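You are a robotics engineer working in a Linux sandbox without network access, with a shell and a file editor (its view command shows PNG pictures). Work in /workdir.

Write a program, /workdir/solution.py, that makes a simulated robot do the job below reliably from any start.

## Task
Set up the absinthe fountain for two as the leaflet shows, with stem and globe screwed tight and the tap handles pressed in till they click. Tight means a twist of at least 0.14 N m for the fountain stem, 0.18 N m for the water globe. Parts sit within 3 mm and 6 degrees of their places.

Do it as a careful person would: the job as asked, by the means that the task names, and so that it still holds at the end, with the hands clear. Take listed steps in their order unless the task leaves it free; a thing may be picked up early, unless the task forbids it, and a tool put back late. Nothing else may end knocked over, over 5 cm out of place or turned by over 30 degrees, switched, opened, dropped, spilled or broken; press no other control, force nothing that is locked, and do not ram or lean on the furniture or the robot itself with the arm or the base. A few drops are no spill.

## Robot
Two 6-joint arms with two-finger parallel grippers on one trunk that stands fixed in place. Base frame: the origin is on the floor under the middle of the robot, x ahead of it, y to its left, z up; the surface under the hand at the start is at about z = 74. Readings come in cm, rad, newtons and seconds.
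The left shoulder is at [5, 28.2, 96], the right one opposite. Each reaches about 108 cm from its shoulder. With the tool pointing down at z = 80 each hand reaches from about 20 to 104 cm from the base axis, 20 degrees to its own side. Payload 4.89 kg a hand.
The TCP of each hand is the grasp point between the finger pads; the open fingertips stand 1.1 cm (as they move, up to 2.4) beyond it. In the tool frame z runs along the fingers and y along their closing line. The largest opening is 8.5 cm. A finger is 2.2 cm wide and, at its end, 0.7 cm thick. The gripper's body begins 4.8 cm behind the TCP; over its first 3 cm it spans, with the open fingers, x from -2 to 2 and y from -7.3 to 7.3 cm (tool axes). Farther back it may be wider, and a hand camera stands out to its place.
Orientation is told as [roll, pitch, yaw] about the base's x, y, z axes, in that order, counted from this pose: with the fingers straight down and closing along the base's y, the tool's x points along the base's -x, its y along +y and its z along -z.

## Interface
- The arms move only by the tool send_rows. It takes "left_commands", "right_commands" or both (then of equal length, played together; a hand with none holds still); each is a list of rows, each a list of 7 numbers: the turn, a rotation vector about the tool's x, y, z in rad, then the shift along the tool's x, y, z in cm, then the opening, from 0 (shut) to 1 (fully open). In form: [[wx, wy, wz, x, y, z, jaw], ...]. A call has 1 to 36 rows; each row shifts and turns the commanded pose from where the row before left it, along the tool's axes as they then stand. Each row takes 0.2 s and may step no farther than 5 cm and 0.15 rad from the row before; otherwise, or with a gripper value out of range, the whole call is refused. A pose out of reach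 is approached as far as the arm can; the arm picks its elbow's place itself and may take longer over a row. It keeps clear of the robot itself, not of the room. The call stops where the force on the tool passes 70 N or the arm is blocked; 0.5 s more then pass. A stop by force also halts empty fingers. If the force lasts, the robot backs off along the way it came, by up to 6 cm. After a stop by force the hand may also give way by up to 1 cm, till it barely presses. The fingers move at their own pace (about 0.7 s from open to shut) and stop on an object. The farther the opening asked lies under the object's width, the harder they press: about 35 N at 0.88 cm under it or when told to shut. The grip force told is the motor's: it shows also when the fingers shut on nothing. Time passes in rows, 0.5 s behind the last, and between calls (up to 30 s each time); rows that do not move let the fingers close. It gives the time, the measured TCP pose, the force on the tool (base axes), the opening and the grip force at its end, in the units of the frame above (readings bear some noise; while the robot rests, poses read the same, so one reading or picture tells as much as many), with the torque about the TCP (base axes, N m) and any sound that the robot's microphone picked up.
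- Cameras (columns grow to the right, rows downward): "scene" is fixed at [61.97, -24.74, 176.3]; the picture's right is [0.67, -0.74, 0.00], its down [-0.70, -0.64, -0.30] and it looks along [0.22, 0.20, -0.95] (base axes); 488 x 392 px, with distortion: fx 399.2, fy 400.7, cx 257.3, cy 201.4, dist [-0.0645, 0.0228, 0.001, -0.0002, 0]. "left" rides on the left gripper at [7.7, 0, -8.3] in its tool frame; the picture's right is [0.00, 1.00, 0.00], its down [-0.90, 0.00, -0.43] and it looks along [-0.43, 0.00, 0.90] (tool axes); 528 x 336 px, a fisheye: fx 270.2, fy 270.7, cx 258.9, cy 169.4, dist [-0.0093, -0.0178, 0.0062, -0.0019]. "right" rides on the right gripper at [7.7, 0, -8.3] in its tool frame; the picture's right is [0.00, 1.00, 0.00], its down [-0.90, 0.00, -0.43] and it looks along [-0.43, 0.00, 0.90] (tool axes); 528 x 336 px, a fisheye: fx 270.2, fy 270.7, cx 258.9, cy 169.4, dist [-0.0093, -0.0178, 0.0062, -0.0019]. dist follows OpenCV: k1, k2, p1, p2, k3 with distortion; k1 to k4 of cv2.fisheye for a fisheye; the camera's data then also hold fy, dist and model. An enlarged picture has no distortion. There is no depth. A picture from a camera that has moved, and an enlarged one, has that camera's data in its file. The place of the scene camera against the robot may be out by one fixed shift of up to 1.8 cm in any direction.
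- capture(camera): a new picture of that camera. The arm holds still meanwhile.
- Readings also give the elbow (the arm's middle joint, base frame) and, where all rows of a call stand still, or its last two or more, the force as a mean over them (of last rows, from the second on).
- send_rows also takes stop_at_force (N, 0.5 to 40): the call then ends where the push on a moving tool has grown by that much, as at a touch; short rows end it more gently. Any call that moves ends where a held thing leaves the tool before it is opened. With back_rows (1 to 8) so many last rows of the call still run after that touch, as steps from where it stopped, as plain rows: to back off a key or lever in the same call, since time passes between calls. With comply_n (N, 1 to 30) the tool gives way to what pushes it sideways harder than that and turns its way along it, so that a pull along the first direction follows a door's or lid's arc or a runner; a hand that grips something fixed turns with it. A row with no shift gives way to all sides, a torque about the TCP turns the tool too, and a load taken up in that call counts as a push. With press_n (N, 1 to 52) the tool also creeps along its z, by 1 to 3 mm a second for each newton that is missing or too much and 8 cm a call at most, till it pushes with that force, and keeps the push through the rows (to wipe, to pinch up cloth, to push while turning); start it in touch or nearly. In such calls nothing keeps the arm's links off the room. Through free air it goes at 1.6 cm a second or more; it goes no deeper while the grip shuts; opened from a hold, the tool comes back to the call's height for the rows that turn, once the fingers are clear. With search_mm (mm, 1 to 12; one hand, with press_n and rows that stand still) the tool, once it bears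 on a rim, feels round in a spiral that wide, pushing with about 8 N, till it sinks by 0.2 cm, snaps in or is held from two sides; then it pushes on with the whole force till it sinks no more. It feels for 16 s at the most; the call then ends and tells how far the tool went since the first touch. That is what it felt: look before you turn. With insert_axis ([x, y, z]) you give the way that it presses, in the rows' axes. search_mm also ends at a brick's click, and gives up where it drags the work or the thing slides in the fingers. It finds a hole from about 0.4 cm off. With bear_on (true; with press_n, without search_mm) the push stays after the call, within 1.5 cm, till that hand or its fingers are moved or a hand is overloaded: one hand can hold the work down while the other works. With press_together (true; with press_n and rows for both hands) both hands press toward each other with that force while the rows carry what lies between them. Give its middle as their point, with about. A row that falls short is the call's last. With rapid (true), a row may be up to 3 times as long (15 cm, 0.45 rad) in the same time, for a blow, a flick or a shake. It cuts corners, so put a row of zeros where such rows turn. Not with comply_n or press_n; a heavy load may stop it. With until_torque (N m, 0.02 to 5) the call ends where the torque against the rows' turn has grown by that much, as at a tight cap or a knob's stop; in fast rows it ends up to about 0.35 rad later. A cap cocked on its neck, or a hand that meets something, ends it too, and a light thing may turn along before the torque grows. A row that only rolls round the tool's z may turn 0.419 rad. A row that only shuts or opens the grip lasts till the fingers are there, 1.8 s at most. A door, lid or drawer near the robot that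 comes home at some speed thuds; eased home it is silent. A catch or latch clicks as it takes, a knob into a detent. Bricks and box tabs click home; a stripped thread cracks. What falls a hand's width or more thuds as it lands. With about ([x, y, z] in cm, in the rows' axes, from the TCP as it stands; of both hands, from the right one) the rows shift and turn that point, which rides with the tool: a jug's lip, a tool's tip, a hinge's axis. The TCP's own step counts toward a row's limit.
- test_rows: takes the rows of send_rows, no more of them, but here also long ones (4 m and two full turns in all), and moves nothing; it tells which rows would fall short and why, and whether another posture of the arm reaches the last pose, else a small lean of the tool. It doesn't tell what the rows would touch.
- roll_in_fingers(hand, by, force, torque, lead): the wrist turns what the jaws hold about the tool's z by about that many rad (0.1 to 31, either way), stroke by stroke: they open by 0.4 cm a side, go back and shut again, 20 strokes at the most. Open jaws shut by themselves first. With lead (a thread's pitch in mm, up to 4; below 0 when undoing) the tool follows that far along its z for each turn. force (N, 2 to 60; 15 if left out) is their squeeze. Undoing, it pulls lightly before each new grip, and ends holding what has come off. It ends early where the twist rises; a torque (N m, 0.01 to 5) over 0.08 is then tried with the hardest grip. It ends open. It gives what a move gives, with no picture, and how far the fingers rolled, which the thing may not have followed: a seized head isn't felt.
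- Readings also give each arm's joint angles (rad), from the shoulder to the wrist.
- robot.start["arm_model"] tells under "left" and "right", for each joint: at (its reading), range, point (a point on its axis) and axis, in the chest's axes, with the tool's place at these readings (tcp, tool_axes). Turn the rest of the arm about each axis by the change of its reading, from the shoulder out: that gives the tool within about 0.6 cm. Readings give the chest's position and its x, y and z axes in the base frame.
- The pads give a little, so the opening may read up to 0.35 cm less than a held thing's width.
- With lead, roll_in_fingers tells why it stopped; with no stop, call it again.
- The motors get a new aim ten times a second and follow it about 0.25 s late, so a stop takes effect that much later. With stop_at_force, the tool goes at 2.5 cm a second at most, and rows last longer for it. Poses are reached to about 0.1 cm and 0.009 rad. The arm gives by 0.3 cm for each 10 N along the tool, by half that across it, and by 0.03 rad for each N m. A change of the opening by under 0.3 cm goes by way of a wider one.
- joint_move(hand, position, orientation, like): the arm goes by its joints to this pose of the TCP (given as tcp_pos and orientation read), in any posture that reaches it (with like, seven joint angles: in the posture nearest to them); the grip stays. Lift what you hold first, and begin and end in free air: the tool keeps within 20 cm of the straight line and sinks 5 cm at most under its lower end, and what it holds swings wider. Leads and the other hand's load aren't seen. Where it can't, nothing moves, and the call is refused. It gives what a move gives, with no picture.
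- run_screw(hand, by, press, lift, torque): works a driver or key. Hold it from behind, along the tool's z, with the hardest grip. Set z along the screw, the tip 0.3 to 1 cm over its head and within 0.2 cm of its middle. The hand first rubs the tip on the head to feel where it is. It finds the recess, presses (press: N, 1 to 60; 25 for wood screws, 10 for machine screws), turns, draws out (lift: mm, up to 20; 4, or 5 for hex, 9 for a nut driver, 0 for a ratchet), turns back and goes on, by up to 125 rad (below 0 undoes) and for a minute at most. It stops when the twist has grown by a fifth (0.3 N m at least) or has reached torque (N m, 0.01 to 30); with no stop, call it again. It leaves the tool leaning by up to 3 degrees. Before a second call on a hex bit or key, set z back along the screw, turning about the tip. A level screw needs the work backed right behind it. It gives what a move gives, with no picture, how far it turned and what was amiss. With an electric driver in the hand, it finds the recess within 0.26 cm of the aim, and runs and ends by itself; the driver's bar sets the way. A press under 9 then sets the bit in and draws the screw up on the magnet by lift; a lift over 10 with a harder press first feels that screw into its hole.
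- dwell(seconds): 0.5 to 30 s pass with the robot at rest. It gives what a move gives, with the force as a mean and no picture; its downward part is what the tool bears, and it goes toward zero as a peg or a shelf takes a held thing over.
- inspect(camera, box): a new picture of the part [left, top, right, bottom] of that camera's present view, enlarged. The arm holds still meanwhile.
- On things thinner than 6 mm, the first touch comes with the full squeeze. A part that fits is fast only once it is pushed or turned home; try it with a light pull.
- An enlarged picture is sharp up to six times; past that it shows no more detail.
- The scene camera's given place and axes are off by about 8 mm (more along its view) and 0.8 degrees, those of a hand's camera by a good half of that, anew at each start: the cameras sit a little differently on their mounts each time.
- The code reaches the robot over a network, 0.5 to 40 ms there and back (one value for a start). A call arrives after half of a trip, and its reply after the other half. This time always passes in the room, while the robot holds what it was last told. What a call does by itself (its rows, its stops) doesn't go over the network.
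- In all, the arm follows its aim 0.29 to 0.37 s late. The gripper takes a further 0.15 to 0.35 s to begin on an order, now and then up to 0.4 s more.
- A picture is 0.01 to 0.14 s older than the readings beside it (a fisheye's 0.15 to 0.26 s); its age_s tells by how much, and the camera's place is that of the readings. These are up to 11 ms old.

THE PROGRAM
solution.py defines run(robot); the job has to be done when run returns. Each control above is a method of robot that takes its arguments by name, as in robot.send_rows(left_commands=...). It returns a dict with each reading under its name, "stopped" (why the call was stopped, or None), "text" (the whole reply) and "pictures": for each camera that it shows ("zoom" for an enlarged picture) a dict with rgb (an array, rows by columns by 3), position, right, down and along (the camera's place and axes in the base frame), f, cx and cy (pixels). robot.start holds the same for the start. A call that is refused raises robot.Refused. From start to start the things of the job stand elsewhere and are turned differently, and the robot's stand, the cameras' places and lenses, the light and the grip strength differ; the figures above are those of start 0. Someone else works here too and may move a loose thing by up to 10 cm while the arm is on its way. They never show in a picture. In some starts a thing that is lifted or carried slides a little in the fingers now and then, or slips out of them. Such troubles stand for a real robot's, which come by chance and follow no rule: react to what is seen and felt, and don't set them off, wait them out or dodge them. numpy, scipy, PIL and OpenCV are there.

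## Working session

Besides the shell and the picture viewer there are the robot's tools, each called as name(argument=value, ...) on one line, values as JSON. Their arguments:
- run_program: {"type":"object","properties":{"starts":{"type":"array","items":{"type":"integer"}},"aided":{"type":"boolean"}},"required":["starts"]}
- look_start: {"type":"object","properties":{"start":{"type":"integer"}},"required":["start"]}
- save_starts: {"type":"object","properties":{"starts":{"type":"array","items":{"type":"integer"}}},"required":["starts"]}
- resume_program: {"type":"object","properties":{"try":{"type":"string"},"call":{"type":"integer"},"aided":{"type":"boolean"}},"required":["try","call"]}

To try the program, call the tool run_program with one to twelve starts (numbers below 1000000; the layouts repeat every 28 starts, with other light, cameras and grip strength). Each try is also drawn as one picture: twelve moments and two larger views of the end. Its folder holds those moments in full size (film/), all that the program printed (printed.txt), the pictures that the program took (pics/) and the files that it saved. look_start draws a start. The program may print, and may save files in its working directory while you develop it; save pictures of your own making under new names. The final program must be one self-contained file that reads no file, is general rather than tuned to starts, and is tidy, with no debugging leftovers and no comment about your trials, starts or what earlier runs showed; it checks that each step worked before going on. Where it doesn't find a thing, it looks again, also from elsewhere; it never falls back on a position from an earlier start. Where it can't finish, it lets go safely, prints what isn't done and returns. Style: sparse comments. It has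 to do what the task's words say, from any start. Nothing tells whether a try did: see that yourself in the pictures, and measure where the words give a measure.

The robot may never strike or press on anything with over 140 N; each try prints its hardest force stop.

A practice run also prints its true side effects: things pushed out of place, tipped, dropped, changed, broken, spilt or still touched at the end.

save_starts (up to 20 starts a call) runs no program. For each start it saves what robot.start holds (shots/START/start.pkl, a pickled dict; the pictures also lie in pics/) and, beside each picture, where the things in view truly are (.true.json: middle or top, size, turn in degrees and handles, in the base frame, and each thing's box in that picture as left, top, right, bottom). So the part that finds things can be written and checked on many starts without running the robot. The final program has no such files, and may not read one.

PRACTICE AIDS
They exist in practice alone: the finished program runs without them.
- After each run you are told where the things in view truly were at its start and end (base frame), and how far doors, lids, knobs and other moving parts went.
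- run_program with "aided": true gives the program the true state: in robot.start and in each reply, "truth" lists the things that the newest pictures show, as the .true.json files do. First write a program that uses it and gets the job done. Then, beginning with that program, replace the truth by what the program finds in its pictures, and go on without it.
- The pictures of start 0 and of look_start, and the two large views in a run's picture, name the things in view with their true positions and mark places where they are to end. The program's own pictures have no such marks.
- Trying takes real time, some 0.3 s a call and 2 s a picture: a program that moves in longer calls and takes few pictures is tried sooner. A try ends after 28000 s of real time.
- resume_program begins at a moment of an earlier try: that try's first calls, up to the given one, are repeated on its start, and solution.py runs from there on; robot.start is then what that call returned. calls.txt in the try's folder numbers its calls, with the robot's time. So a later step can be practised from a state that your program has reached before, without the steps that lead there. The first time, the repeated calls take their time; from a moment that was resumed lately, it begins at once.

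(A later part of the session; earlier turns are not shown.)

```bash
cd /workdir; ls; ls runs | tail -15; wc -l src/*.py; cat src/k_job.py
```

```text
__pycache__
pics
runs
shots
solution.py
src
start0
tools
view
022_start31
022_start32
022_start33
022_start35
022_start36
022_start37
023_start32
024_start32
025_start35
026_start32
026_start39
026_start40
026_start41
026_start42
026_start60
   126 src/a_geom.py
   106 src/b_kin.py
   137 src/c_cam.py
   240 src/d_shapes.py
   214 src/e_world.py
   137 src/f_robot.py
   317 src/g_vision.py
   252 src/h_survey.py
   305 src/i_plan.py
   297 src/j_hands.py
   362 src/k_job.py
  2493 total


# ---------------------------------------------------------------- the job

FASTENED = ("stem", "handle", "globe")
LAID_ON = ("basket", "lid", "spoon", "sugar")
# The globe drags the bar clockwise as it gets tight, so the bar is set ahead by this much.
BAR_LEAD = rad(0.3)
# After so many goes at one place the job goes on if the part is nearly right, and ends if not.
GOES = 14


class Place:
    """Where the leaflet puts a part: the place that it rests on, and its pose on that.
    leniency: from 0 to 3, how much of the tolerance may be used up; error: how far a loose part was seen from the
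    drawn place; allowance: how far off it is aimed, after misses."""

    def __init__(self, kind, on, x, y, z, yaw=0.0):
        self.kind, self.on, self.local = kind, on, pose((x, y, z), rot_z(yaw))
        self.thing, self.fast, self.done, self.leniency = None, False, False, 0
        self.error, self.allowance, self.given_up = 0 * UP, 0 * UP, False

    def empty(self):
        if self.thing is not None:
            self.thing.placed = False
        self.thing, self.fast, self.done = None, False, False

    def drawn(self):
        return self.thing.T if self.on is None else self.on.drawn() @ self.local

    def goal(self):
        """Where a support is off, the part goes halfway between its place on that and the drawn one."""
        support = self.on.thing
        carried = aligned(support.T, self.on.drawn(), support.shape) @ self.local
        return carried if self.kind == "handle" else pose(carried[:3, 3] - self.on.error / 2, self.drawn()[:3, :3])

    def miss(self):
        """How far the part is from its place: the shift of its middle, and the turn."""
        shape, goal = self.thing.shape, self.goal()
        T = aligned(self.thing.T, goal, shape)
        return apply(T, shape.middle) - apply(goal, shape.middle), rotvec(T[:3, :3] @ goal[:3, :3].T)

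    def entered(self):
        shift = self.miss()[0]
        return self.kind in (*FASTENED, "bar") and norm(shift[:2]) < 0.6 and shift[2] < ENTERED[self.kind]

    def met(self):
        shift, turn = self.miss()
        if self.kind in ENTRY:
            near = norm(shift * vec(0.4, 0.4, 0.8)) < 0.2 + 0.03 * self.leniency
        else:
            near = norm(shift * vec(1, 1, 0.6)) < 0.13 + 0.05 * self.leniency
        tilt = 4 + 0.5 * self.leniency
        yaw = {"bar": (1.2, 1.7, 2.3, 5.2)[self.leniency], "handle": 5.5}.get(self.kind, tilt)
        return near and abs(turn[2]) < rad(yaw) and norm(turn[:2]) < rad(tilt)


def leaflet_places(base):
    root = Place("base", None, 0, 0, 0)
    root.thing = base
    ends = sorted((1, -1), key=lambda end: -apply(base.T, (end, 0, 0))[0])
    stem = Place("stem", root, 0, 0, HUB_Z)
    bar = Place("bar", stem, 0, 0, STEM_Z, BAR_LEAD)
    handles = [Place("handle", bar, end * SOCKET_X, 0, BAR_Z - PIN) for end in ends]
    globe = Place("globe", bar, 0, 0, BAR_Z)
    basket = Place("basket", globe, 0, 0, GLOBE_Z - BASKET_DEPTH)
    lid = Place("lid", basket, 0, 0, BASKET_Z - LID_PLUG)
    glasses = [Place("glass", root, end * COASTER_X, 0, COASTER_Z) for end in ends]
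    spoons = [Place("spoon", glass, 0, -SPOON_OFFSET, GLASS_Z, -math.pi / 2) for glass in glasses]
    sugars = [Place("sugar", spoon, -SPOON_OFFSET, 0, SPOON_Z) for spoon in spoons]
    return [stem, bar, *handles, globe, basket, lid, *glasses, *spoons, *sugars]


def loose_parts(world, place):
    parts = [t for t in world.all(place.kind) if not t.placed]
    return sorted(parts, key=lambda t: norm(t.middle() - place.drawn()[:3, 3]))


def first_plan(world, things, goal, whim=0.0, margins=MARGINS):
    """A plan for one of the things; with less room to spare where there is no other."""
    return any_of(plan_move(world.but(margin=margin), thing, goal, whim) for margin in margins for thing in things)


def trapped_parts(world, places):
    """The loose parts that the growing fountain will shut in, each with the world as it will then be and its goal."""
    ahead, trapped = world.copy(), {}
    for n, place in enumerate(p for p in places if p.thing is None):
        plan = first_plan(ahead, loose_parts(ahead, place), place.drawn(), margins=MARGINS[:1]) if n else None
        thing = loose_parts(ahead, place)[0] if plan is None else plan.thing
        if n and plan is None:
            trapped[world.things[ahead.things.index(thing)]] = ahead.copy(), place.drawn()
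        thing.T, thing.placed = place.drawn(), True
    return trapped


class Job:
    def __init__(self, robot):
        self.world = World()
        self.rig = Rig(robot, self.world)
        self.places, self.trapped, self.reviews = [], None, 0

    def undone(self):
        return [place for place in self.places if not place.done and not place.given_up]

    def loose(self):
        return [t for t in self.world.things if t.kind in RESTS and t.kind not in FURNITURE and not t.placed]

    def stack_on(self, place):
        """The places whose parts lie loose on this one, from the bottom up."""
        above = [p for p in self.places if p.on is place and p.thing is not None and p.kind in LAID_ON]
        return above and above + self.stack_on(above[0])

    def free_hands(self):
        """A part that is on its place stays there; any other is put aside."""
        for arm in self.world.arms.values():
            if arm.load is not None:
                (let_go if arm.load.placed else put_aside)(self.rig, arm.plan)
        go_home(self.rig)

    def doubt(self, thing):
        """A part on the fountain is to be looked at again; a loose one is searched for, as is what lay on it."""
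        places = [place for place in self.places if place.thing is thing]
        for place in places:
            place.done = False
        if not thing.placed and thing.kind != "base":
            stack = [above for place in places for above in self.stack_on(place)]
            for gone in [thing] + [above.thing for above in stack]:
                self.world.things.remove(gone)
                self.world.missing.append((gone.kind, gone.middle()))
            for place in places + stack:
                place.empty()

    def check(self, place):
        """Measures a part on its place against what it rests on; returns whether it shows there."""
        world, thing, support = self.world, place.thing, place.on.thing
        views = close_ups(self.rig, thing, support)
        measure_support(world, views, support)
        if thing.kind in TWIST:
            thing.T = shifted(place.goal(), np.clip(offset(thing, place.goal())[2], 0, 0.6) * UP)
        freedom = vec(0.3, 0.3, 0.3, 0.03, 0.03, 0.15) if thing.kind in ENTRY else vec(0.3, 0.3, 0.05, 0.01, 0.01, 0.15)
        share = measure(world, views, thing, freedom, widest=0.25)
        place.done = share > FAINT and place.met() and (place.fast or thing.kind not in FASTENED)
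        if share > FAINT and thing.kind not in ENTRY:
            place.error = place.miss()[0] * [1, 1, 0] + place.on.error / 2
        if place.done and thing.kind in ENTRY:
            thing.T = turned(place.goal(), place.miss()[1] * UP * (thing.shape.turns > 0), place.goal()[:3, 3])
        for above in self.places:
            if above.on is place and above.done and thing.kind in ENTRY:
                above.thing.T = above.goal()
        return share > FAINT

    def look_again(self, place):
        rig, thing, skip = self.rig, place.thing, [place.thing, place.on.thing]
        hands = sorted(HANDS, key=lambda hand: norm(arm_foot(hand) - thing.middle()))
        for (first, second), dip in ((hands, 0.6), (hands[::-1], 0.3)):
            vantage(rig, self.world, first, thing.middle(), (26, 34, 44), dip, skip=skip)
            watch(rig, second, thing.middle(), skip, DIPS.get(thing.kind, 0.35))
            shows = self.check(place)
            go_home(rig)
            if shows:
                return
        place.done = thing.placed = place.fast
        if not place.fast:
            raise Lost(thing, "is no longer at its place")

    def review(self):
        """With the hands clear, sees from afar whether the parts are still right; if not, they get a closer look."""
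        self.free_hands()
        self.reviews += 1
        for place in self.places:
            poses, error = [thing.T for thing in self.world.things], place.error
            with contextlib.suppress(Lost):
                place.done, place.leniency = False, 3
                self.check(place)
            place.error = error
            for thing, T in zip(self.world.things, poses):
                thing.T = T

    def fasten(self, plan, place, least_arc):
        rig, thing = self.rig, plan.thing
        place.thing, thing.placed = thing, True
        if thing.kind in TWIST:
            rig.reach(other(plan.hand), home(other(plan.hand)), self.world)
            place.fast = screw(rig, plan, place.goal(), least_arc)
        elif thing.kind == "handle":
            press(rig, plan)
            place.fast = rig.latched
        let_go(rig, plan)
        if thing.kind not in TWIST:
            thing.T = aligned(place.goal(), thing.T, thing.shape)
            self.check(place)
        if thing.kind in LAID_ON:
            place.on.leniency = 3
        if thing.kind == "globe" and place.fast:
            place.on.leniency, place.on.done = max(place.on.leniency, 1), False
        elif thing.kind in ("handle", "spoon", "sugar") and not place.on.met():
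            place.on.done = False

    def second_grip(self, place, whim, both_ways=False):
        plan = any_of(plan_again(self.world.but(margin=margin), place.thing, whim, both_ways) for margin in MARGINS)
        if plan is None:
            raise Trouble(f"no hand can get at the {place.kind}")
        return plan

    def mend(self, place, whim):
        """Grips a part that sits on its place once more, turns it right and fastens it."""
        rig, thing, plan = self.rig, place.thing, self.second_grip(place, whim)
        rig.latched = place.fast = False
        take(rig, plan)
        if thing.shape.turns:
            turn = -place.miss()[1] * UP
            rig.line(plan.hand, turned(rig.arms[plan.hand].aim, turn, thing.middle()), 0.3, until_torque=0.12)
            watch(rig, other(plan.hand), thing.middle(), [place.on.thing])
        self.fasten(plan, place, 0.0)

    def turn_back(self, globe, whim):
        """As the globe gets tight, the stem may turn on and take the bar along. Once it is tighter than the stem,
        the globe turns both back; if the bar does not follow, the globe has come loose instead."""
        rig, bar, plan = self.rig, globe.on, self.second_grip(globe, whim, both_ways=True)
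        take(rig, plan)
        wind(rig, plan.hand, -TURN)
        watch(rig, other(plan.hand), bar.thing.middle(), [bar.thing, bar.on.thing], 0.55)
        self.check(bar)
        lag = -bar.miss()[1][2]
        turn = np.clip(lag, 0, STEM_PLAY)
        was_tight, globe.fast, globe.done = globe.fast, False, False
        wind(rig, plan.hand, turn)
        bar.thing.T = turned(bar.thing.T, turn * UP, bar.thing.middle())
        let_go(rig, plan)
        globe.fast = was_tight and self.check(bar) and bar.miss()[1][2] + lag > turn - rad(2.5)
        bar.done = not globe.fast

    def install(self, place, whim):
        rig, things = self.rig, [place.thing] if place.thing else loose_parts(self.world, place)
        rough = (plan_rough(self.world.but(margin=margin), thing, whim) for margin in MARGINS for thing in things)
        plan = first_plan(self.world, things, place.goal(), whim) or any_of(rough)
        if plan is None:
            raise Lost(things[0], "cannot be taken to its place as it was seen")
        take(rig, plan)
        thing = plan.thing
        place.empty()
        rig.latched = False
        lift(rig, plan)
        if not plan.final:
            set_down(rig, plan, plan.goal)
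            go_home(rig)
            if plan.hold.rough:
                self.doubt(thing)
            return
        try:
            put(rig, plan, place)
        except Lost as lost:
            if lost.thing is thing and norm(offset(thing, place.goal())[:2]) < 1:
                place.thing, thing.placed, thing.T = thing, True, aligned(place.goal(), thing.T, thing.shape)
                place.fast = rig.latched
            raise
        self.fasten(plan, place, rad(80))

    def move_aside(self, thing, whim, later, goal=None):
        """Stands a part on a spot where a hand will get at it in the later world; returns whether it could."""
        for margin in MARGINS:
            world, later = self.world.but(margin=margin), later.but(margin=margin)
            onward = 0 if goal is None else arrivals(later, thing, goal)[1]
            plan = plan_aside(world, thing, Stances(world, thing, thing.T, lift_of(thing)), onward, whim, later)
            if plan is not None:
                take(self.rig, plan)
                for place in self.places:
                    if place.thing is thing:
                        place.empty()
                lift(self.rig, plan)
                set_down(self.rig, plan, plan.goal)
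                return True
        return False

    def rescue(self, whim):
        """Moves a part out from behind the fountain while a hand still gets there; returns whether it did."""
        if self.trapped is None:
            self.trapped = trapped_parts(self.world, self.places)
        for thing, (later, goal) in list(self.trapped.items()):
            if not thing.placed and self.move_aside(thing, whim, later, goal):
                del self.trapped[thing]
                return True
        return False

    def correct(self, place, whim):
        """Puts right a part that is on its place, but not as it should be. What is latched or clamped is not forced."""
        stack = self.stack_on(place)
        globe = any_of(p for p in self.places if p.kind == "globe" and p.on is place and p.thing is not None)
        if globe and place.miss()[1][2] < 0 and not self.stack_on(globe):
            self.turn_back(globe, whim)
        elif globe or (place.kind == "handle" and place.fast):
            place.given_up = True
        elif place.entered():
            self.mend(place, whim)
        elif not stack:
            if norm(place.miss()[0]) < 0.4:
                place.allowance = place.allowance - 0.4 * place.miss()[0] * [1, 1, 0]
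            self.install(place, whim)
        elif not self.move_aside(stack[-1].thing, whim, self.world):
            raise Trouble(f"the {stack[-1].kind} cannot be taken off")

    def take_stock(self):
        rig, world = self.rig, self.world
        wide = [rig.capture(hand) for hand in HANDS]
        check_base(rig, wide)
        for thing in self.loose():
            if is_gone(thing, wide):
                self.doubt(thing)
        while world.missing:
            found = search(rig, *world.missing[-1])
            world.missing.pop()
            for thing in self.loose():
                if overlap(found, [thing]) > 0.4:
                    self.doubt(thing)
            world.things.append(found)
            self.trapped = None

    def advance(self, whim):
        """Does what comes next, going by the state that things are in."""
        self.free_hands()
        self.take_stock()
        place = self.undone()[0]
        if place.thing is not None:
            self.look_again(place)
            if not place.done:
                place.leniency = min(place.leniency + 1, 3)
                self.correct(place, whim)
        elif not self.rescue(whim):
            self.install(place, whim)
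        if not self.undone() and not self.reviews:
            self.review()


def run(robot):
    job, goes, troubles = Job(robot), collections.Counter(), collections.Counter()
    faults = Trouble, robot.Refused, ValueError, IndexError, cv2.error
    try:
        survey(job.rig)
    except faults as fault:
        print(f"Nothing is done: {fault}")
        return
    job.places = leaflet_places(job.world.one("base"))
    while job.undone() and goes[job.undone()[0]] < GOES:
        place = job.undone()[0]
        goes[place] += 1
        try:
            job.advance(0.4 * troubles[place])
        except faults as fault:
            print(f"At the {place.kind}: {fault}")
            troubles[place] += 1
            if isinstance(fault, Missing):
                break
            if isinstance(fault, Lost):
                job.doubt(fault.thing)
        if goes[place] == GOES and place.thing is not None and norm(place.miss()[0]) < 0.6:
            place.given_up = True
    try:
        job.free_hands()
    except faults as fault:
        print(f"The hands are not clear: {fault}")
    left = ", ".join(place.kind for place in job.places if not place.done)
    print(f"Not done: {left}" if left else "The fountain is set up.")
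```

```bash
cd /workdir; cat src/g_vision.py
```

```text
# ---------------------------------------------------------------- finding things and measuring their poses

def find_table(views):
    origin, side = vec(-30, -120), 240
    grid = np.dstack([*(np.indices((side, side)) + origin[:, None, None]), np.full((side, side), TABLE_Z)])
    blue, seen = np.zeros((2, side, side))
    for view in views:
        at, shows = view.pixels(view.project(grid))
        shows &= (grid - view.T[:3, 3]) @ view.T[:3, 2] > 5
        seen += shows
        blue += shows & view.layer(table_blue).ravel()[at]
    votes = np.where(blue > 0.3 * seen, 1, -0.3 * (seen > 0)).astype(np.float32)
    best = -np.inf, None
    for yaw in np.radians(np.arange(-130, 50)):
        R, c = rot_z(yaw)[:2, :2], vec(side, side) / 2
        M = np.c_[R[::-1, ::-1], c - R[::-1, ::-1] @ c]
        upright = cv2.warpAffine(votes, M, (side, side), flags=cv2.INTER_LINEAR | cv2.WARP_INVERSE_MAP)
        score = cv2.GaussianBlur(cv2.blur(upright, tuple(int(n) + 1 for n in TABLE_SIZE[::-1])), (0, 0), 1)
        if score.max() > best[0]:
            p = R @ (np.unravel_index(score.argmax(), score.shape) - c) + c + origin
            best = score.max(), pose((*p, TABLE_Z), rot_z(yaw))
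    return best[1] if best[0] > 0.35 else None


def resting(shape, tilt=(0, 0, 0), z=TABLE_Z):
    """The shape tilted and set down at height z, with its middle over the origin."""
    R = rot(tilt)
    return pose((*-(R @ shape.middle)[:2], z - (shape.skin @ R[2]).min()), R)


def sketch(shape, key):
    if key not in shape.sketches:
        azimuth, rise = key % 24 * math.pi / 12, (key // 24 - 5.5) * math.pi / 12
        P, D = shape.edges(shape.middle + 45 * (math.cos(rise) * heading(azimuth) + math.sin(rise) * UP))
        P, D = (P, D) if len(P) else (shape.middle[None], UP[None])
        pick = np.linspace(0, len(P) - 1, 56).astype(int)
        shape.sketches[key] = np.stack([P[pick], P[pick] + 0.1 * D[pick]]).reshape(-1, 3).astype(np.float32)
    return shape.sketches[key]


def edge_score(views, shape, R, p, slop):
    """How well the pictures' edges agree with the shape at each of many poses."""
    total, count = np.zeros(len(p)), np.full(len(p), 30.0)
    for view in views:
        eye = np.einsum("nji,nj->ni", R, view.T[:3, 3] - p) - shape.middle
        rise = np.clip(np.arcsin(unit(eye)[:, 2]) * 12 / math.pi + 6, 0, 11).astype(int)
        keys, which = np.unique(np.round(np.arctan2(eye[:, 1], eye[:, 0]) * 12 / math.pi).astype(int) % 24 + 24 * rise,
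                                return_inverse=True)
        sketches = np.array([sketch(shape, k) for k in keys])
        maps = view.layer(edge_maps, int(np.clip(round(slop * view.scale(p.mean(0))), 1, 12)))
        for k in range(0, len(p), 1500):
            part, C = slice(k, k + 1500), view.T[:3, :3]
            Q = sketches[which[part]] @ (R[part].transpose(0, 2, 1) @ C) + ((p[part] - view.T[:3, 3]) @ C)[:, None]
            uv, ahead = np.split(view.lens(Q), 2, 1)
            at, shows = view.pixels(uv)
            across = np.round(np.arctan2((uv - ahead)[..., 0], (ahead - uv)[..., 1]) * 8 / math.pi).astype(int) % 8
            total[part] += (maps[at, across] * shows).sum(1)
            count[part] += shows.sum(1)
    return total / count / 70


def covered(views, P, slop):
    """Whether hardly any picture shows bare table through the points."""
    through, seen = np.zeros((2, len(P)), int)
    for view in views:
        at, shows = view.pixels(view.project(P))
        through += shows & view.layer(bare_table, 1 + int(slop * view.scale(P.mean(0))))[at]
        seen += shows
    return through <= 0.15 * seen


def well_seen(world, views, P):
    """Whether some picture shows the points steeply enough and with the table behind them."""
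    seen = np.zeros(len(P), bool)
    for view in views:
        eye = view.T[:3, 3]
        behind = eye + (P - eye) * (eye[2] - TABLE_Z) / np.maximum(eye[2] - P[:, 2:], 0.1)
        seen |= view.pixels(view.project(P))[1] & (world.from_rim(behind) > 1.5) & (unit(eye - P)[:, 2] > 0.55)
    return seen


def candidates(world, views, kind, rest, cells, step, count, yaws=None):
    """The likeliest poses of a shape that rests over one of the cells, with their scores."""
    shape = SHAPES[kind]
    skin = apply(rest, shape.skin)
    upright = abs(rest[2, 2]) > 0.999
    reach = np.hypot(skin[:, 0], skin[:, 1]).max()
    if yaws is None:
        span = 2 * math.pi / (max(shape.turns, 1) if upright else 1)
        yaws = [0.0] if upright and not shape.turns else np.arange(0, span, min(1.2 * step / reach, 0.4))
    outer = skin[spread(skin, 12)]
    probes, slop = (apply(rest, shape.core), 0.8 + step / 2) if shape.core else (outer, 0.4 * step)
    anchors = cells + UP * min(apply(rest, shape.middle)[2], skin[:, 2].min() + 2.5)
    cells = cells[covered(views, anchors, 1.5 if shape.core else step) & well_seen(world, views, anchors)]
    turns = np.array([rot_z(a) for a in yaws])
    cell, turn = (a.ravel() for a in np.indices((len(cells), len(yaws))))
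    misses = np.zeros(len(cell))
    for k, point in enumerate(probes):
        if len(cell):
            misses = misses + ~covered(views, cells[cell] + (turns @ point)[turn], slop)
            keep = misses <= 0.15 * k + 0.5
            cell, turn, misses = cell[keep], turn[keep], misses[keep]
    for point in [*outer, apply(rest, shape.middle)]:
        if len(cell):
            P = cells[cell] + (turns @ point)[turn]
            keep = world.distance(P, np.full(len(P), 0.1), floor=False) > -0.1 - step / 2
            keep &= world.from_rim(P) > (-0.4 if world.one("base") else -3)
            cell, turn = cell[keep], turn[keep]
    if not len(cell):
        return []
    p, R = cells[cell], turns[turn]
    origin, R = p + R @ rest[:3, 3], R @ rest[:3, :3]
    score = edge_score(views, shape, R, origin, 0.6 * step)
    found = []
    while len(found) < count and score.max() > 0.1:
        k = score.argmax()
        found.append((score[k], pose(origin[k], R[k])))
        alike = np.einsum("nij,ij->n", R, R[k]) > (1 if shape.turns < 2 and len(yaws) > 1 else -9)
        score[(np.linalg.norm(p - p[k], axis=1) < 0.4 * reach + 2 * step) & alike] = 0
    return found


def spread(P, count):
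    """The numbers of some points that lie far apart."""
    chosen, far = [], np.linalg.norm(P - P.mean(0), axis=1)
    for _ in range(count):
        chosen.append(far.argmax())
        gap = np.linalg.norm(P - P[chosen[-1]], axis=1)
        far = np.minimum(far, gap) if len(chosen) > 1 else gap
    return chosen


def table_cells(world, step, centre=None, reach=0.0):
    """A grid over the part of the table that is not behind the leaflet."""
    P = apply(world.table, np.mgrid[-35:35:step, -53:53:step, 0:1].reshape(3, -1).T) * [1, 1, 0]
    keep = world.from_rim(P) > 0.5
    if centre is not None:
        keep &= np.linalg.norm(P[:, :2] - centre[:2], axis=1) < reach
    for leaflet in world.all("leaflet"):
        Q = apply(inv(leaflet.T), P)
        keep &= (Q[:, 1] < -0.5) | (np.abs(Q[:, 0]) > 22 + 0.15 * Q[:, 1])
    return P[keep]


def outline(world, view, thing):
    """The thing's edge points that this picture shows, in the thing's frame."""
    eye = view.T[:3, 3]
    step = max(0.5 * thing.shape.step, 3 / view.scale(thing.middle()))
    P, D = thing.shape.edges(apply(inv(thing.T), eye), step)
    W = apply(thing.T, P)
    shows = view.pixels(view.project(W), np.linalg.norm(W - eye, axis=1))[1] & ((W - eye) @ view.T[:3, 2] > 1)
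    P, D, W = P[shows], D[shows], W[shows]
    way = unit(eye - thing.middle())
    for blocker in world.things:
        ahead = (blocker.middle() - thing.middle()) @ way
        aside = norm(blocker.middle() - thing.middle() - max(ahead, 0) * way)
        if blocker is not thing and aside < blocker.shape.radius + thing.shape.radius and len(W):
            ways = np.arange(max(0.25, ahead - blocker.shape.radius - thing.shape.radius),
                             ahead + blocker.shape.radius + thing.shape.radius, 0.25 + 0.03 * blocker.shape.radius)
            probes = (W[:, None] + unit(eye - W)[:, None] * ways[:, None]).reshape(-1, 3)
            shows = (blocker.distance(probes, 0.05).reshape(len(W), -1) > 0).all(1)
            P, D, W = P[shows], D[shows], W[shows]
    return P, D


def match_edges(view, P, D, width):
    """For edge points: the way to the picture's edge in cm, how sure that is, and its gradient by the point."""
    Q = (P - view.T[:3, 3]) @ view.T[:3, :3]
    uv = view.lens(Q)
    J = np.stack([view.lens(Q + 0.01 * e) - uv for e in np.eye(3)], -1) / 0.01
    t = np.einsum("nij,nj->ni", J, D @ view.T[:3, :3])
    scale = view.scale(P.mean(0))
    facing = np.linalg.norm(t, axis=1) > 0.15 * scale
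    t = unit(t + 1e-9)
    n = t[:, ::-1] * [1, -1]
    sigma = max(width * scale, 1.0)
    blur = 0.8 * 2 ** int(np.clip(math.log2(sigma / 2.2), 0, 3))
    half = math.ceil(2.5 * sigma / blur) + 2
    offsets, sides = np.arange(-half, half + 1) * blur, vec(-2, 0, 2) * blur
    at = uv[:, None, None] + t[:, None, None] * sides[:, None, None] + n[:, None, None] * offsets[:, None]
    at = at.reshape(len(P), -1, 2).astype(np.float32)
    L = cv2.remap(view.layer(smooth, blur), at, None, cv2.INTER_LINEAR, borderMode=cv2.BORDER_REPLICATE)
    L = L.reshape(len(P), 3, -1, 3) / LEVELS
    across = np.linalg.norm((L[:, :, 2:] - L[:, :, :-2]).mean(1), axis=-1) / 3.46
    lengthwise = np.linalg.norm(L[:, 2, 1:-1] - L[:, 0, 1:-1], axis=-1) / 6.93
    a, b, c = across[:, :-2], across[:, 1:-1], across[:, 2:]
    d = offsets[2:-2] + blur * 0.5 * (a - c) / np.minimum(a - 2 * b + c, -1e-6)
    clear = np.maximum(b - 1.5 * lengthwise[:, 1:-1] - 0.006, 0) * ((b >= a) & (b >= c))
    clear = clear / (clear + 0.025)
    k = np.arange(len(P)), (clear * np.exp(-0.5 * np.minimum((d / sigma) ** 2, 50))).argmax(1)
    sure = clear[k] * facing * view.pixels(uv, np.linalg.norm(Q, axis=1))[1]
    return np.where(sure > 0, d[k], 0) / scale, sure, np.einsum("ni,nij->nj", n, J) / scale, Q, sigma / scale


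def narrowing(widest, finest=0.035):
    return [*np.geomspace(widest, finest, 2 + int(2.2 * math.log(widest / finest))), finest]


def edge_terms(view, thing, edges, width):
    """Weighted misses of a thing's edges, with their gradients by the camera's and the thing's small moves."""
    P = apply(thing.T, edges[0])
    miss, sure, g, Q, width = match_edges(view, P, edges[1] @ thing.T[:3, :3].T, width)
    noise = math.hypot(0.6 * width, 0.0015 * norm(thing.middle() - view.T[:3, 3]))
    weight = np.sqrt(sure / (1 + (miss / (1.2 * width)) ** 2) * min(1, 30 / len(P)))[:, None] / noise
    support = (sure * np.exp(-0.5 * (miss / (1.5 * width)) ** 2)).sum()
    return weight[:, 0] * miss, -weight * np.c_[g, np.cross(Q, g)], weight * (g @ view.T[:3, :3].T), P, support


def fit(world, views, thing, freedom, widest, frame=None):
    """Moves the thing onto its edges. freedom: how far it may shift and turn along and about the frame's axes.
    Returns the share of its edges that the pictures bear out."""
    frame = pose(thing.middle()) if frame is None else frame
    start, x, share = thing.T, np.zeros(6), 0.0
    for k, width in enumerate(narrowing(widest)):
        if k in (0, 3):
            seen = [(view, edges) for view in views for edges in [outline(world, view, thing)] if len(edges[0]) > 5]
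        A = np.diag(1 / np.square(freedom))
        b, support, count = -A @ x, 0.0, 10
        for view, edges in seen:
            miss, _, g, P, borne = edge_terms(view, thing, edges, width)
            J = np.c_[g @ frame[:3, :3], np.cross(P - frame[:3, 3], g) @ frame[:3, :3]]
            A, b, support, count = A + J.T @ J, b + J.T @ miss, support + borne, count + len(P)
        x, share = x + np.linalg.solve(A, b), support / count
        thing.T = frame @ pose(x[:3], rot(x[3:])) @ inv(frame) @ start
    return share


def measure(world, views, thing, freedom, frame=None, widest=0.3, swings=()):
    """Like fit, but where the match is poor it also starts from poses round the expected one.
    swings: turns about the frame's y to start from as well."""
    frame = pose(thing.middle()) if frame is None else frame
    strides = np.where(freedom > [0.25] * 3 + [0.1] * 3, [2 * widest] * 3 + [0.2] * 3, 0)
    if thing.shape.turns == 0 and tilt_of(inv(frame) @ thing.T) < 0.2:
        strides[5] = 0
    axes = np.diag(strides)[strides > 0]
    diagonals = [a + sign * b for a, b in itertools.combinations(axes[:2], 2) for sign in (1, -1)]
    swings = np.outer(swings, np.eye(6)[4])
    start, best = thing.T, (0.0, 0.0, thing.T)
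    for x in [np.zeros(6), *[sign * x for x in [*axes, *diagonals, *swings] for sign in (1, -1)]]:
        thing.T = frame @ pose(x[:3], rot(x[3:])) @ inv(frame) @ start
        share = fit(world, views, thing, freedom, widest, frame)
        if share > FAINT and share - 0.07 * x.any() > best[0]:
            best = share - 0.07 * x.any(), share, thing.T
        if share > PLAIN:
            break
    thing.T = best[2]
    return best[1]


def register(world, view, thing):
    """Shifts the picture's camera till the thing shows just where it is taken to be."""
    T = thing.T
    if fit(world, [view], thing, vec(0.15, 0.15, 0.15, 1e-4, 1e-4, 1e-4), 0.1) > FAINT:
        view.T = T @ inv(thing.T) @ view.T
    thing.T = T


FAINT, CLEAR, PLAIN = 0.23, 0.31, 0.5
FLAT, LYING = vec(3, 3, 0.02, 0.002, 0.002, 0.5), vec(3, 3, 0.1, 0.03, 0.03, 0.5)
LEANING = vec(1, 1, 1, 0.4, 0.4, 0.4)


def leaning(world, views, guess):
    """The best match near a guess among poses of any tilt and height, with its score."""
    rng, shape, count = np.random.default_rng(0), guess.shape, 6000
    R, middle = guess.T[None, :3, :3], guess.middle()[None]
    outer, floors = shape.skin[spread(shape.skin, 14)] - shape.middle, [t for t in world.things if t.kind in FLOORS]
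    for reach in (1.0, 0.5, 0.25):
        k = rng.integers(len(R), size=count)
        R = Rotation.from_rotvec(rng.normal(0, 2.2 * reach ** 1.5 / shape.radius, (count, 3))).as_matrix() @ R[k]
        middle = middle[k] + rng.normal(0, 0.6 * reach, (count, 3))
        P = (middle[:, None] + outer @ R.transpose(0, 2, 1)).reshape(-1, 3)
        depth = -world.but(floor=TABLE_Z).distance(P, np.zeros(len(P)), floors).reshape(count, -1).min(1)
        sunk = depth > 0.3 * reach
        score = edge_score(views, shape, R, middle - R @ shape.middle, 0.4 * reach) - sunk
        best = np.argsort(-score)[:60]
        R, middle = R[best], middle[best]
    things = [Thing(guess.kind, pose(middle[k] - R[k] @ shape.middle, R[k])) for k in range(0, 12, 3)]
    scores = [0.65 * fit(world, views, thing, LEANING, 0.25) + 0.35 * score.max() - 0.05 for thing in things]
    return max(scores), things[np.argmax(scores)]


def calibrate(world, views, things, widest):
    """Fits the hand cameras' mounts, the scene camera's pose and the things' places to each other."""
    cameras = sorted({view.camera for view in views})
    spans = [vec(1.5, 1.5, 1.5, 0.02, 0.02, 0.02) if c == "scene" else vec(0.6, 0.6, 0.8, 0.012, 0.012, 0.012)
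             for c in cameras]
    freedom = np.concatenate(spans + [FLAT] * len(things))
    x, starts = np.zeros(len(freedom)), [thing.T for thing in things]
    for k, view in enumerate(next(v for v in views if v.camera == c) for c in cameras):
        D = inv(view.told) @ view.T if view.tool is None else inv(MOUNT) @ world.arms[view.camera].mount
        x[6 * k:6 * k + 6] = *D[:3, 3], *rotvec(D[:3, :3])
    for k, width in enumerate(np.repeat(narrowing(widest), 2)):
        if k in (0, 6):
            seen = [(view, j, edges) for view in views for j, thing in enumerate(things)
                    for edges in [outline(world, view, thing)] if len(edges[0]) > 5]
        A = np.diag(1 / freedom ** 2)
        b = -A @ x
        for view, j, edges in seen:
            miss, by_camera, g, P, _ = edge_terms(view, things[j], edges, width)
            J = np.c_[by_camera, g, np.cross(P - things[j].T[:3, 3], g)]
            columns = np.r_[6 * cameras.index(view.camera) + np.arange(6), 6 * (len(cameras) + j) + np.arange(6)]
            A[np.ix_(columns, columns)] += J.T @ J
            b[columns] += J.T @ miss
        x = x + np.linalg.solve(A, b)
        moves = [pose(part[:3], rot(part[3:])) for part in x.reshape(-1, 6)]
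        for view in views:
            D = moves[cameras.index(view.camera)]
            if view.tool is None:
                view.T = view.told @ D
            else:
                world.arms[view.camera].mount = MOUNT @ D
                view.T = view.tool @ MOUNT @ D
        for thing, T, D in zip(things, starts, moves[len(cameras):]):
            thing.T = pose(T[:3, 3] + D[:3, 3], D[:3, :3] @ T[:3, :3])
```

```bash
cd /workdir; cat src/j_hands.py
```

```text
# ---------------------------------------------------------------- taking, placing and fastening

IN_FINGERS = vec(0.4, 0.06, 0.4, 0.025, 0.12, 0.025)
IN_PLACE = vec(0.3, 0.3, 0.06, 0.004, 0.004, 0.02)
GIVE = 0.02
# How steeply the free hand's camera is to look down at a part, where a low view won't do.
DIPS = {"spoon": 0.8}
LEAD, NUDGE = 0.125 / (2 * math.pi), 0.035
# How far over its place a part may stop and yet have entered.
ENTERED = {"stem": 0.88, "bar": 0.35, "handle": 1.1, "globe": 0.8, "basket": 1.2, "lid": 0.3}
PECKS = [0 * UP] + [r * heading(a + 2 * r) for r in (0.1, 0.2, 0.3) for a in np.arange(5) * 0.8 * math.pi]


def take(rig, plan):
    world, hand, thing = rig.world, plan.hand, plan.thing
    arm = rig.arms[hand]
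    arm.opening, arm.plan = plan.hold.open, plan
    planned = plan.start @ inv(plan.grip)
    rig.travel(hand, shifted(planned, plan.way_in))
    if measure(world, [rig.zoom(hand, thing.skin())], thing, freedom_of(thing)) < FAINT:
        raise Lost(thing, "is no longer where it was seen")
    plan.start = aligned(thing.T, plan.start, thing.shape)
    grasp = plan.start @ inv(plan.grip)
    if norm(grasp[:3, 3] - planned[:3, 3]) > 1:
        raise Lost(thing, "has been shifted")
    if rig.line(hand, shifted(grasp, 0.05 * plan.way_in), 0.5, stop_at_force=4):
        rig.line(hand, shifted(grasp, plan.way_in))
        raise Trouble(f"the fingers met something on their way to the {thing.kind}")
    rig.settle(hand, apply(plan.grip, plan.hold.point), apply(plan.start, plan.hold.point), 0.09)
    if plan.hold.flush:
        lower(rig, hand, 0.6, 1.5)
    close_on(rig, plan)


def close_on(rig, plan):
    arm, thing, hold = rig.arms[plan.hand], plan.thing, plan.hold
    rig.jaws(plan.hand, hold.shut)
    if not hold.least < arm.width < hold.width + 0.35:
        let_go(rig, plan)
        raise Lost(thing, "was not between the fingers as planned")
    grip = inv(arm.T) @ aligned(thing.T, arm.T @ plan.grip, thing.shape)
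    arm.load, arm.grip = thing, shifted(grip, vec(0, -apply(grip, hold.point)[1], 0))
    arm.swing = 0.4 if lift_of(thing) > LIFT else 0.0


def release(rig, plan):
    arm = rig.arms[plan.hand]
    arm.load = None
    if arm.opening != plan.hold.open:
        rig.jaws(plan.hand, plan.hold.open)
        arm.aim = arm.T


def let_go(rig, plan):
    world, hand = rig.world, plan.hand
    arm = rig.arms[hand]
    release(rig, plan)
    way = ways_out(world, hand, arm.T[None], arm.opening, world.touching(plan.thing))[0][0]
    if rig.shift(hand, way, 0.5, stop_at_force=2.5):
        rig.jaws(hand, min(arm.opening + 1, FULL_OPENING))
        rig.shift(hand, way + 2 * UP, 0.5, stop_at_force=5)


def lift(rig, plan):
    if rig.shift(plan.hand, lift_of(plan.thing) * UP, 0.4, stop_at_force=12):
        raise Trouble(f"the {plan.thing.kind} does not come away")


def watch(rig, hand, target, skip, dip=0.35, again=False):
    """Takes a hand to where its camera sees a point from the side of the other camera, or of its own last view."""
    eye = (rig.arms[hand if again else other(hand)].T @ MOUNT)[None, :3, 3]
    return any(vantage(rig, rig.world.but(arms_apart=apart), hand, target, (24, 32, 42, 54, 68), dip, eye, skip)
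               for apart in (7, 3))


def close_ups(rig, thing, support):
    near = [] if support is None else support.skin()
    near = [p for p in near if norm(p - thing.middle()) < thing.shape.radius + 7]
    return [rig.zoom(hand, np.vstack([thing.skin(), *near])) for hand in HANDS]


def measure_support(world, views, support):
    """Measures what a part goes on, and makes the pictures agree on it. One picture alone tells no depth."""
    before, shown = support.T, np.array([len(outline(world, view, support)[0]) for view in views])
    x, y, _ = support.middle() - views[shown.argmax()].T[:3, 3]
    freedom = IN_PLACE * vec(1 if shown.min() > 0.2 * shown.max() else 0.03, 1, 1, 1, 1, 1)
    share = measure(world, views, support, freedom, pose(support.middle(), rot_z(math.atan2(y, x))), 0.2)
    if support.kind == "base":
        carry_along(world, before)
    if share < FAINT:
        raise Lost(support, "is no longer at its place")
    for view in views:
        register(world, view, support)


def measure_load(rig, hand, support):
    """Finds how the held thing sits in the fingers, and where the thing under it stands."""
    arm = rig.arms[hand]
    thing, views = arm.load, close_ups(rig, arm.load, support)
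    if support is not None:
        measure_support(rig.world, views, support)
    frame = arm.T @ pose(arm.pinch())
    step = 0.4 / max(norm(thing.middle() - frame[:3, 3]), 1)
    share = measure(rig.world, views, thing, IN_FINGERS, frame, swings=np.arange(step, 0.25 + arm.swing, step))
    if share > FAINT:
        arm.grip, arm.swing = inv(arm.T) @ thing.T, 0.0
    elif support is not None:
        raise Trouble(f"the {thing.kind} does not show as it should in the fingers")


def carry(rig, hand, goal, height, support=None):
    """Takes the load to a height over a goal and looks at it there; again, if it has pivoted on the way."""
    arm = rig.arms[hand]
    for _ in range(3):
        grip = arm.grip
        rig.travel(hand, shifted(goal @ inv(grip), height * UP))
        watch(rig, other(hand), goal[:3, 3] + height * UP, [support], DIPS.get(arm.load.kind, 0.35))
        measure_load(rig, hand, support)
        if angle_between(grip, arm.grip) < 0.14:
            break
        go_home(rig, [other(hand)])
        goal = best_turn(rig.world.but(margin=0.15), arm, goal, height)


def hold_over(rig, hand, goal, height):
    arm = rig.arms[hand]
    thing = arm.load
    T = shifted(aligned(goal, thing.T, thing.shape), height * UP)
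    if rig.line(hand, shifted(T @ inv(arm.grip), arm.aim[:3, 3] - arm.T[:3, 3]), 0.5, stop_at_force=5):
        raise Trouble(f"the {thing.kind} met something over its place")
    rig.settle(hand, arm.grip[:3, 3], T[:3, 3], 0.05)


def offset(thing, goal):
    return thing.middle() - apply(goal, thing.shape.middle)


def lower(rig, hand, depth, force):
    count, aim = max(1, math.ceil(depth / 0.09)), rig.arms[hand].aim
    way = [shifted(aim, -UP * depth * k / count) for k in range(1, count + 1)]
    return rig.follow({hand: way}, stop_at_force=force)


def give(arm, push=None):
    """The shift that relieves the hand of sideways force and, if asked, leaves it pushing down with that force."""
    excess, z = arm.force * [1, 1, 0] if push is None else arm.force - push * UP, arm.T[:3, 2]
    return GIVE * (0.6 * excess + (excess @ z) * z)


def bed(rig, hand, goal):
    """Lowers the held part till it bears on something or hangs where it is let go; returns its height over goal."""
    arm = rig.arms[hand]
    thing, left = arm.load, np.inf
    floor = RELEASE.get(thing.kind, -0.3)
    for _ in range(6):
        stopped = lower(rig, hand, offset(thing, goal)[2] - floor, 3)
        before, left = left, offset(thing, goal)[2]
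        if not stopped or before - left < 0.08 or left < max(floor, 0) + 0.12:
            break
        rig.follow({hand: [shifted(arm.aim, give(arm) + 0.05 * UP)]})
    return left


def insert(rig, hand, place):
    """Feels round for the stud or the hole."""
    kind, entry = place.kind, ENTRY[place.kind]
    for n, peck in enumerate(PECKS):
        if n % 5 == 1:
            watch(rig, other(hand), place.goal()[:3, 3] + entry * UP, [place.on.thing], again=True)
            measure_load(rig, hand, place.on.thing)
        hold_over(rig, hand, shifted(place.goal(), peck), entry + 0.35)
        left = bed(rig, hand, place.goal())
        if left < ENTERED[kind]:
            return
        rig.shift(hand, (entry + 0.45 - min(left, entry + 0.2)) * UP, 0.3)
    raise Trouble(f"the {kind} does not go down onto its place")


def lay(rig, hand, place):
    """Lowers the part, and does so again with an allowance where the hand strays on its way down."""
    thing, allowance = rig.arms[hand].load, place.allowance
    for n in range(4):
        hold_over(rig, hand, shifted(place.goal(), allowance), 0.35)
        if bed(rig, hand, place.goal()) > 0.35:
            raise Trouble(f"the {thing.kind} does not go down onto its place")
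        stray = (thing.T - place.goal())[:3, 3] * [1, 1, 0] - place.allowance
        if norm(stray) < 0.08 + 0.03 * n:
            break
        allowance = allowance - 0.6 * stray


def put(rig, plan, place):
    hand, thing, entry = plan.hand, plan.thing, ENTRY.get(place.kind, 0)
    goal = aligned(place.goal(), plan.goal, thing.shape)
    carry(rig, hand, goal, entry + HOVER + RELEASE.get(thing.kind, 0), place.on.thing)
    hold_over(rig, hand, place.goal(), entry + 0.6)
    measure_load(rig, hand, place.on.thing)
    (insert if entry else lay)(rig, hand, place)


def set_down(rig, plan, goal):
    hand, thing = plan.hand, plan.thing
    if norm(offset(thing, goal)[:2]) > 0.5 or angle_between(aligned(goal, thing.T, thing.shape), thing.T) > 0.1:
        go_home(rig, [other(hand)])
        carry(rig, hand, goal, LIFT)
        hold_over(rig, hand, goal, 1.4)
    lower(rig, hand, offset(thing, goal)[2] + 0.4, 2.5)
    let_go(rig, plan)


def put_aside(rig, plan):
    """Stands the held thing on a free spot or puts it back; failing both, lowers it where it is."""
    arm, thing = rig.arms[plan.hand], plan.thing
    goals = [pose(spot, rot_z(yaw_of(plan.start))) for spot in free_spots(rig.world, thing, 3)]
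    goals.insert(len(goals) if thing.kind in TWIST or tilt_of(plan.start) > 0.3 else 0, plan.start)
    go_home(rig, [other(plan.hand)])
    for goal in goals:
        try:
            return set_down(rig, plan, goal if goal is plan.start else best_turn(rig.world, arm, goal, LIFT))
        except Trouble:
            if arm.load is None:
                raise
    lower(rig, plan.hand, thing.skin()[:, 2].min() - TABLE_Z + 0.5, 2.5)
    let_go(rig, plan)


def nudge(rig, hand, axis, turn):
    """Turns the held part a little, bearing down so that the base stays; returns the twist against tightening."""
    arm = rig.arms[hand]
    rig.follow({hand: [turned(shifted(arm.aim, give(arm, 9)), turn * UP, axis)]}, still=0)
    return arm.torque[2] + np.cross(arm.T[:3, 3] - axis, arm.force)[2] / 100


def tighten(rig, plan, axis, arc, twists):
    """Turns on by small steps and notes the twists that it meets."""
    first = len(twists)
    for _ in range(round(arc / NUDGE)):
        twists.append(nudge(rig, plan.hand, axis, -NUDGE))
        if is_tight(plan.thing, twists) or (len(twists) > first + 3 and max(twists[-4:]) < 0.07):
            break


def wind(rig, hand, turn):
    """Turns the held part by small steps, but no tighter than FIRM."""
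    arm, count = rig.arms[hand], math.ceil(abs(turn) / NUDGE)
    axis = apply(arm.T, arm.pinch())
    for _ in range(count):
        if nudge(rig, hand, axis, turn / count) > FIRM:
            break


def is_tight(thing, twists):
    least, wanted = TWIST[thing.kind]
    return max(twists) > wanted or sum(twist > 1.25 * least for twist in twists) > 12


def screw(rig, plan, goal, least_arc):
    """Turns the part clockwise, stroke by stroke, following its thread down. Returns whether it got tight:
    with less room than least_arc it is only started on its thread."""
    hand, thing = plan.hand, plan.thing
    arm = rig.arms[hand]
    first, pinch, sink = arm.T, arm.pinch(), max(offset(thing, goal)[2], 0)
    arc, skew, twists = free_arc(rig.world, arm, apply(first, pinch)), 0 * UP, [0.0]
    for _ in range(math.ceil(50 / arc) if arc else 0):
        start, seated = shifted(arm.aim, give(arm)), twists[-1] > 0.12
        axis, drop = apply(start, pinch), min(LEAD * arc, sink) * UP
        if not seated:
            way = [shifted(turned(start, -s * arc * UP, axis), s * (skew - drop)) for s in eased(arc, 0.085, 0.02)]
            seated = rig.follow({hand: way}, until_torque=0.11)
        if seated:
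            tighten(rig, plan, apply(arm.T, pinch), arc - yaw_of(first @ inv(arm.T)), twists)
        else:
            skew = skew + give(arm)
        if is_tight(thing, twists) or arc < least_arc:
            return is_tight(thing, twists)
        release(rig, plan)
        turn = yaw_of(first @ inv(arm.T))
        first, sink = shifted(first, -min(LEAD * turn, sink) * UP), max(sink - LEAD * turn, 0)
        axis = apply(first, pinch)
        rig.follow({hand: [turned(first, (s - 1) * turn * UP, axis) for s in eased(turn, 0.14, 0.05)]})
        rig.settle(hand, pinch, axis, 0.12, 2)
        close_on(rig, plan)
    return False


def press(rig, plan):
    """Pushes the handle down till it clicks; a fresh grip frees one that is held askew."""
    arm = rig.arms[plan.hand]
    for n in range(3):
        if n and not rig.latched:
            close_on(rig, plan)
        for push in (6, 8, 10, 10 + 6 * n, 10 + 6 * n):
            if not rig.latched:
                rig.follow({plan.hand: [shifted(arm.aim, give(arm, push))]}, still=3)
        release(rig, plan)
```

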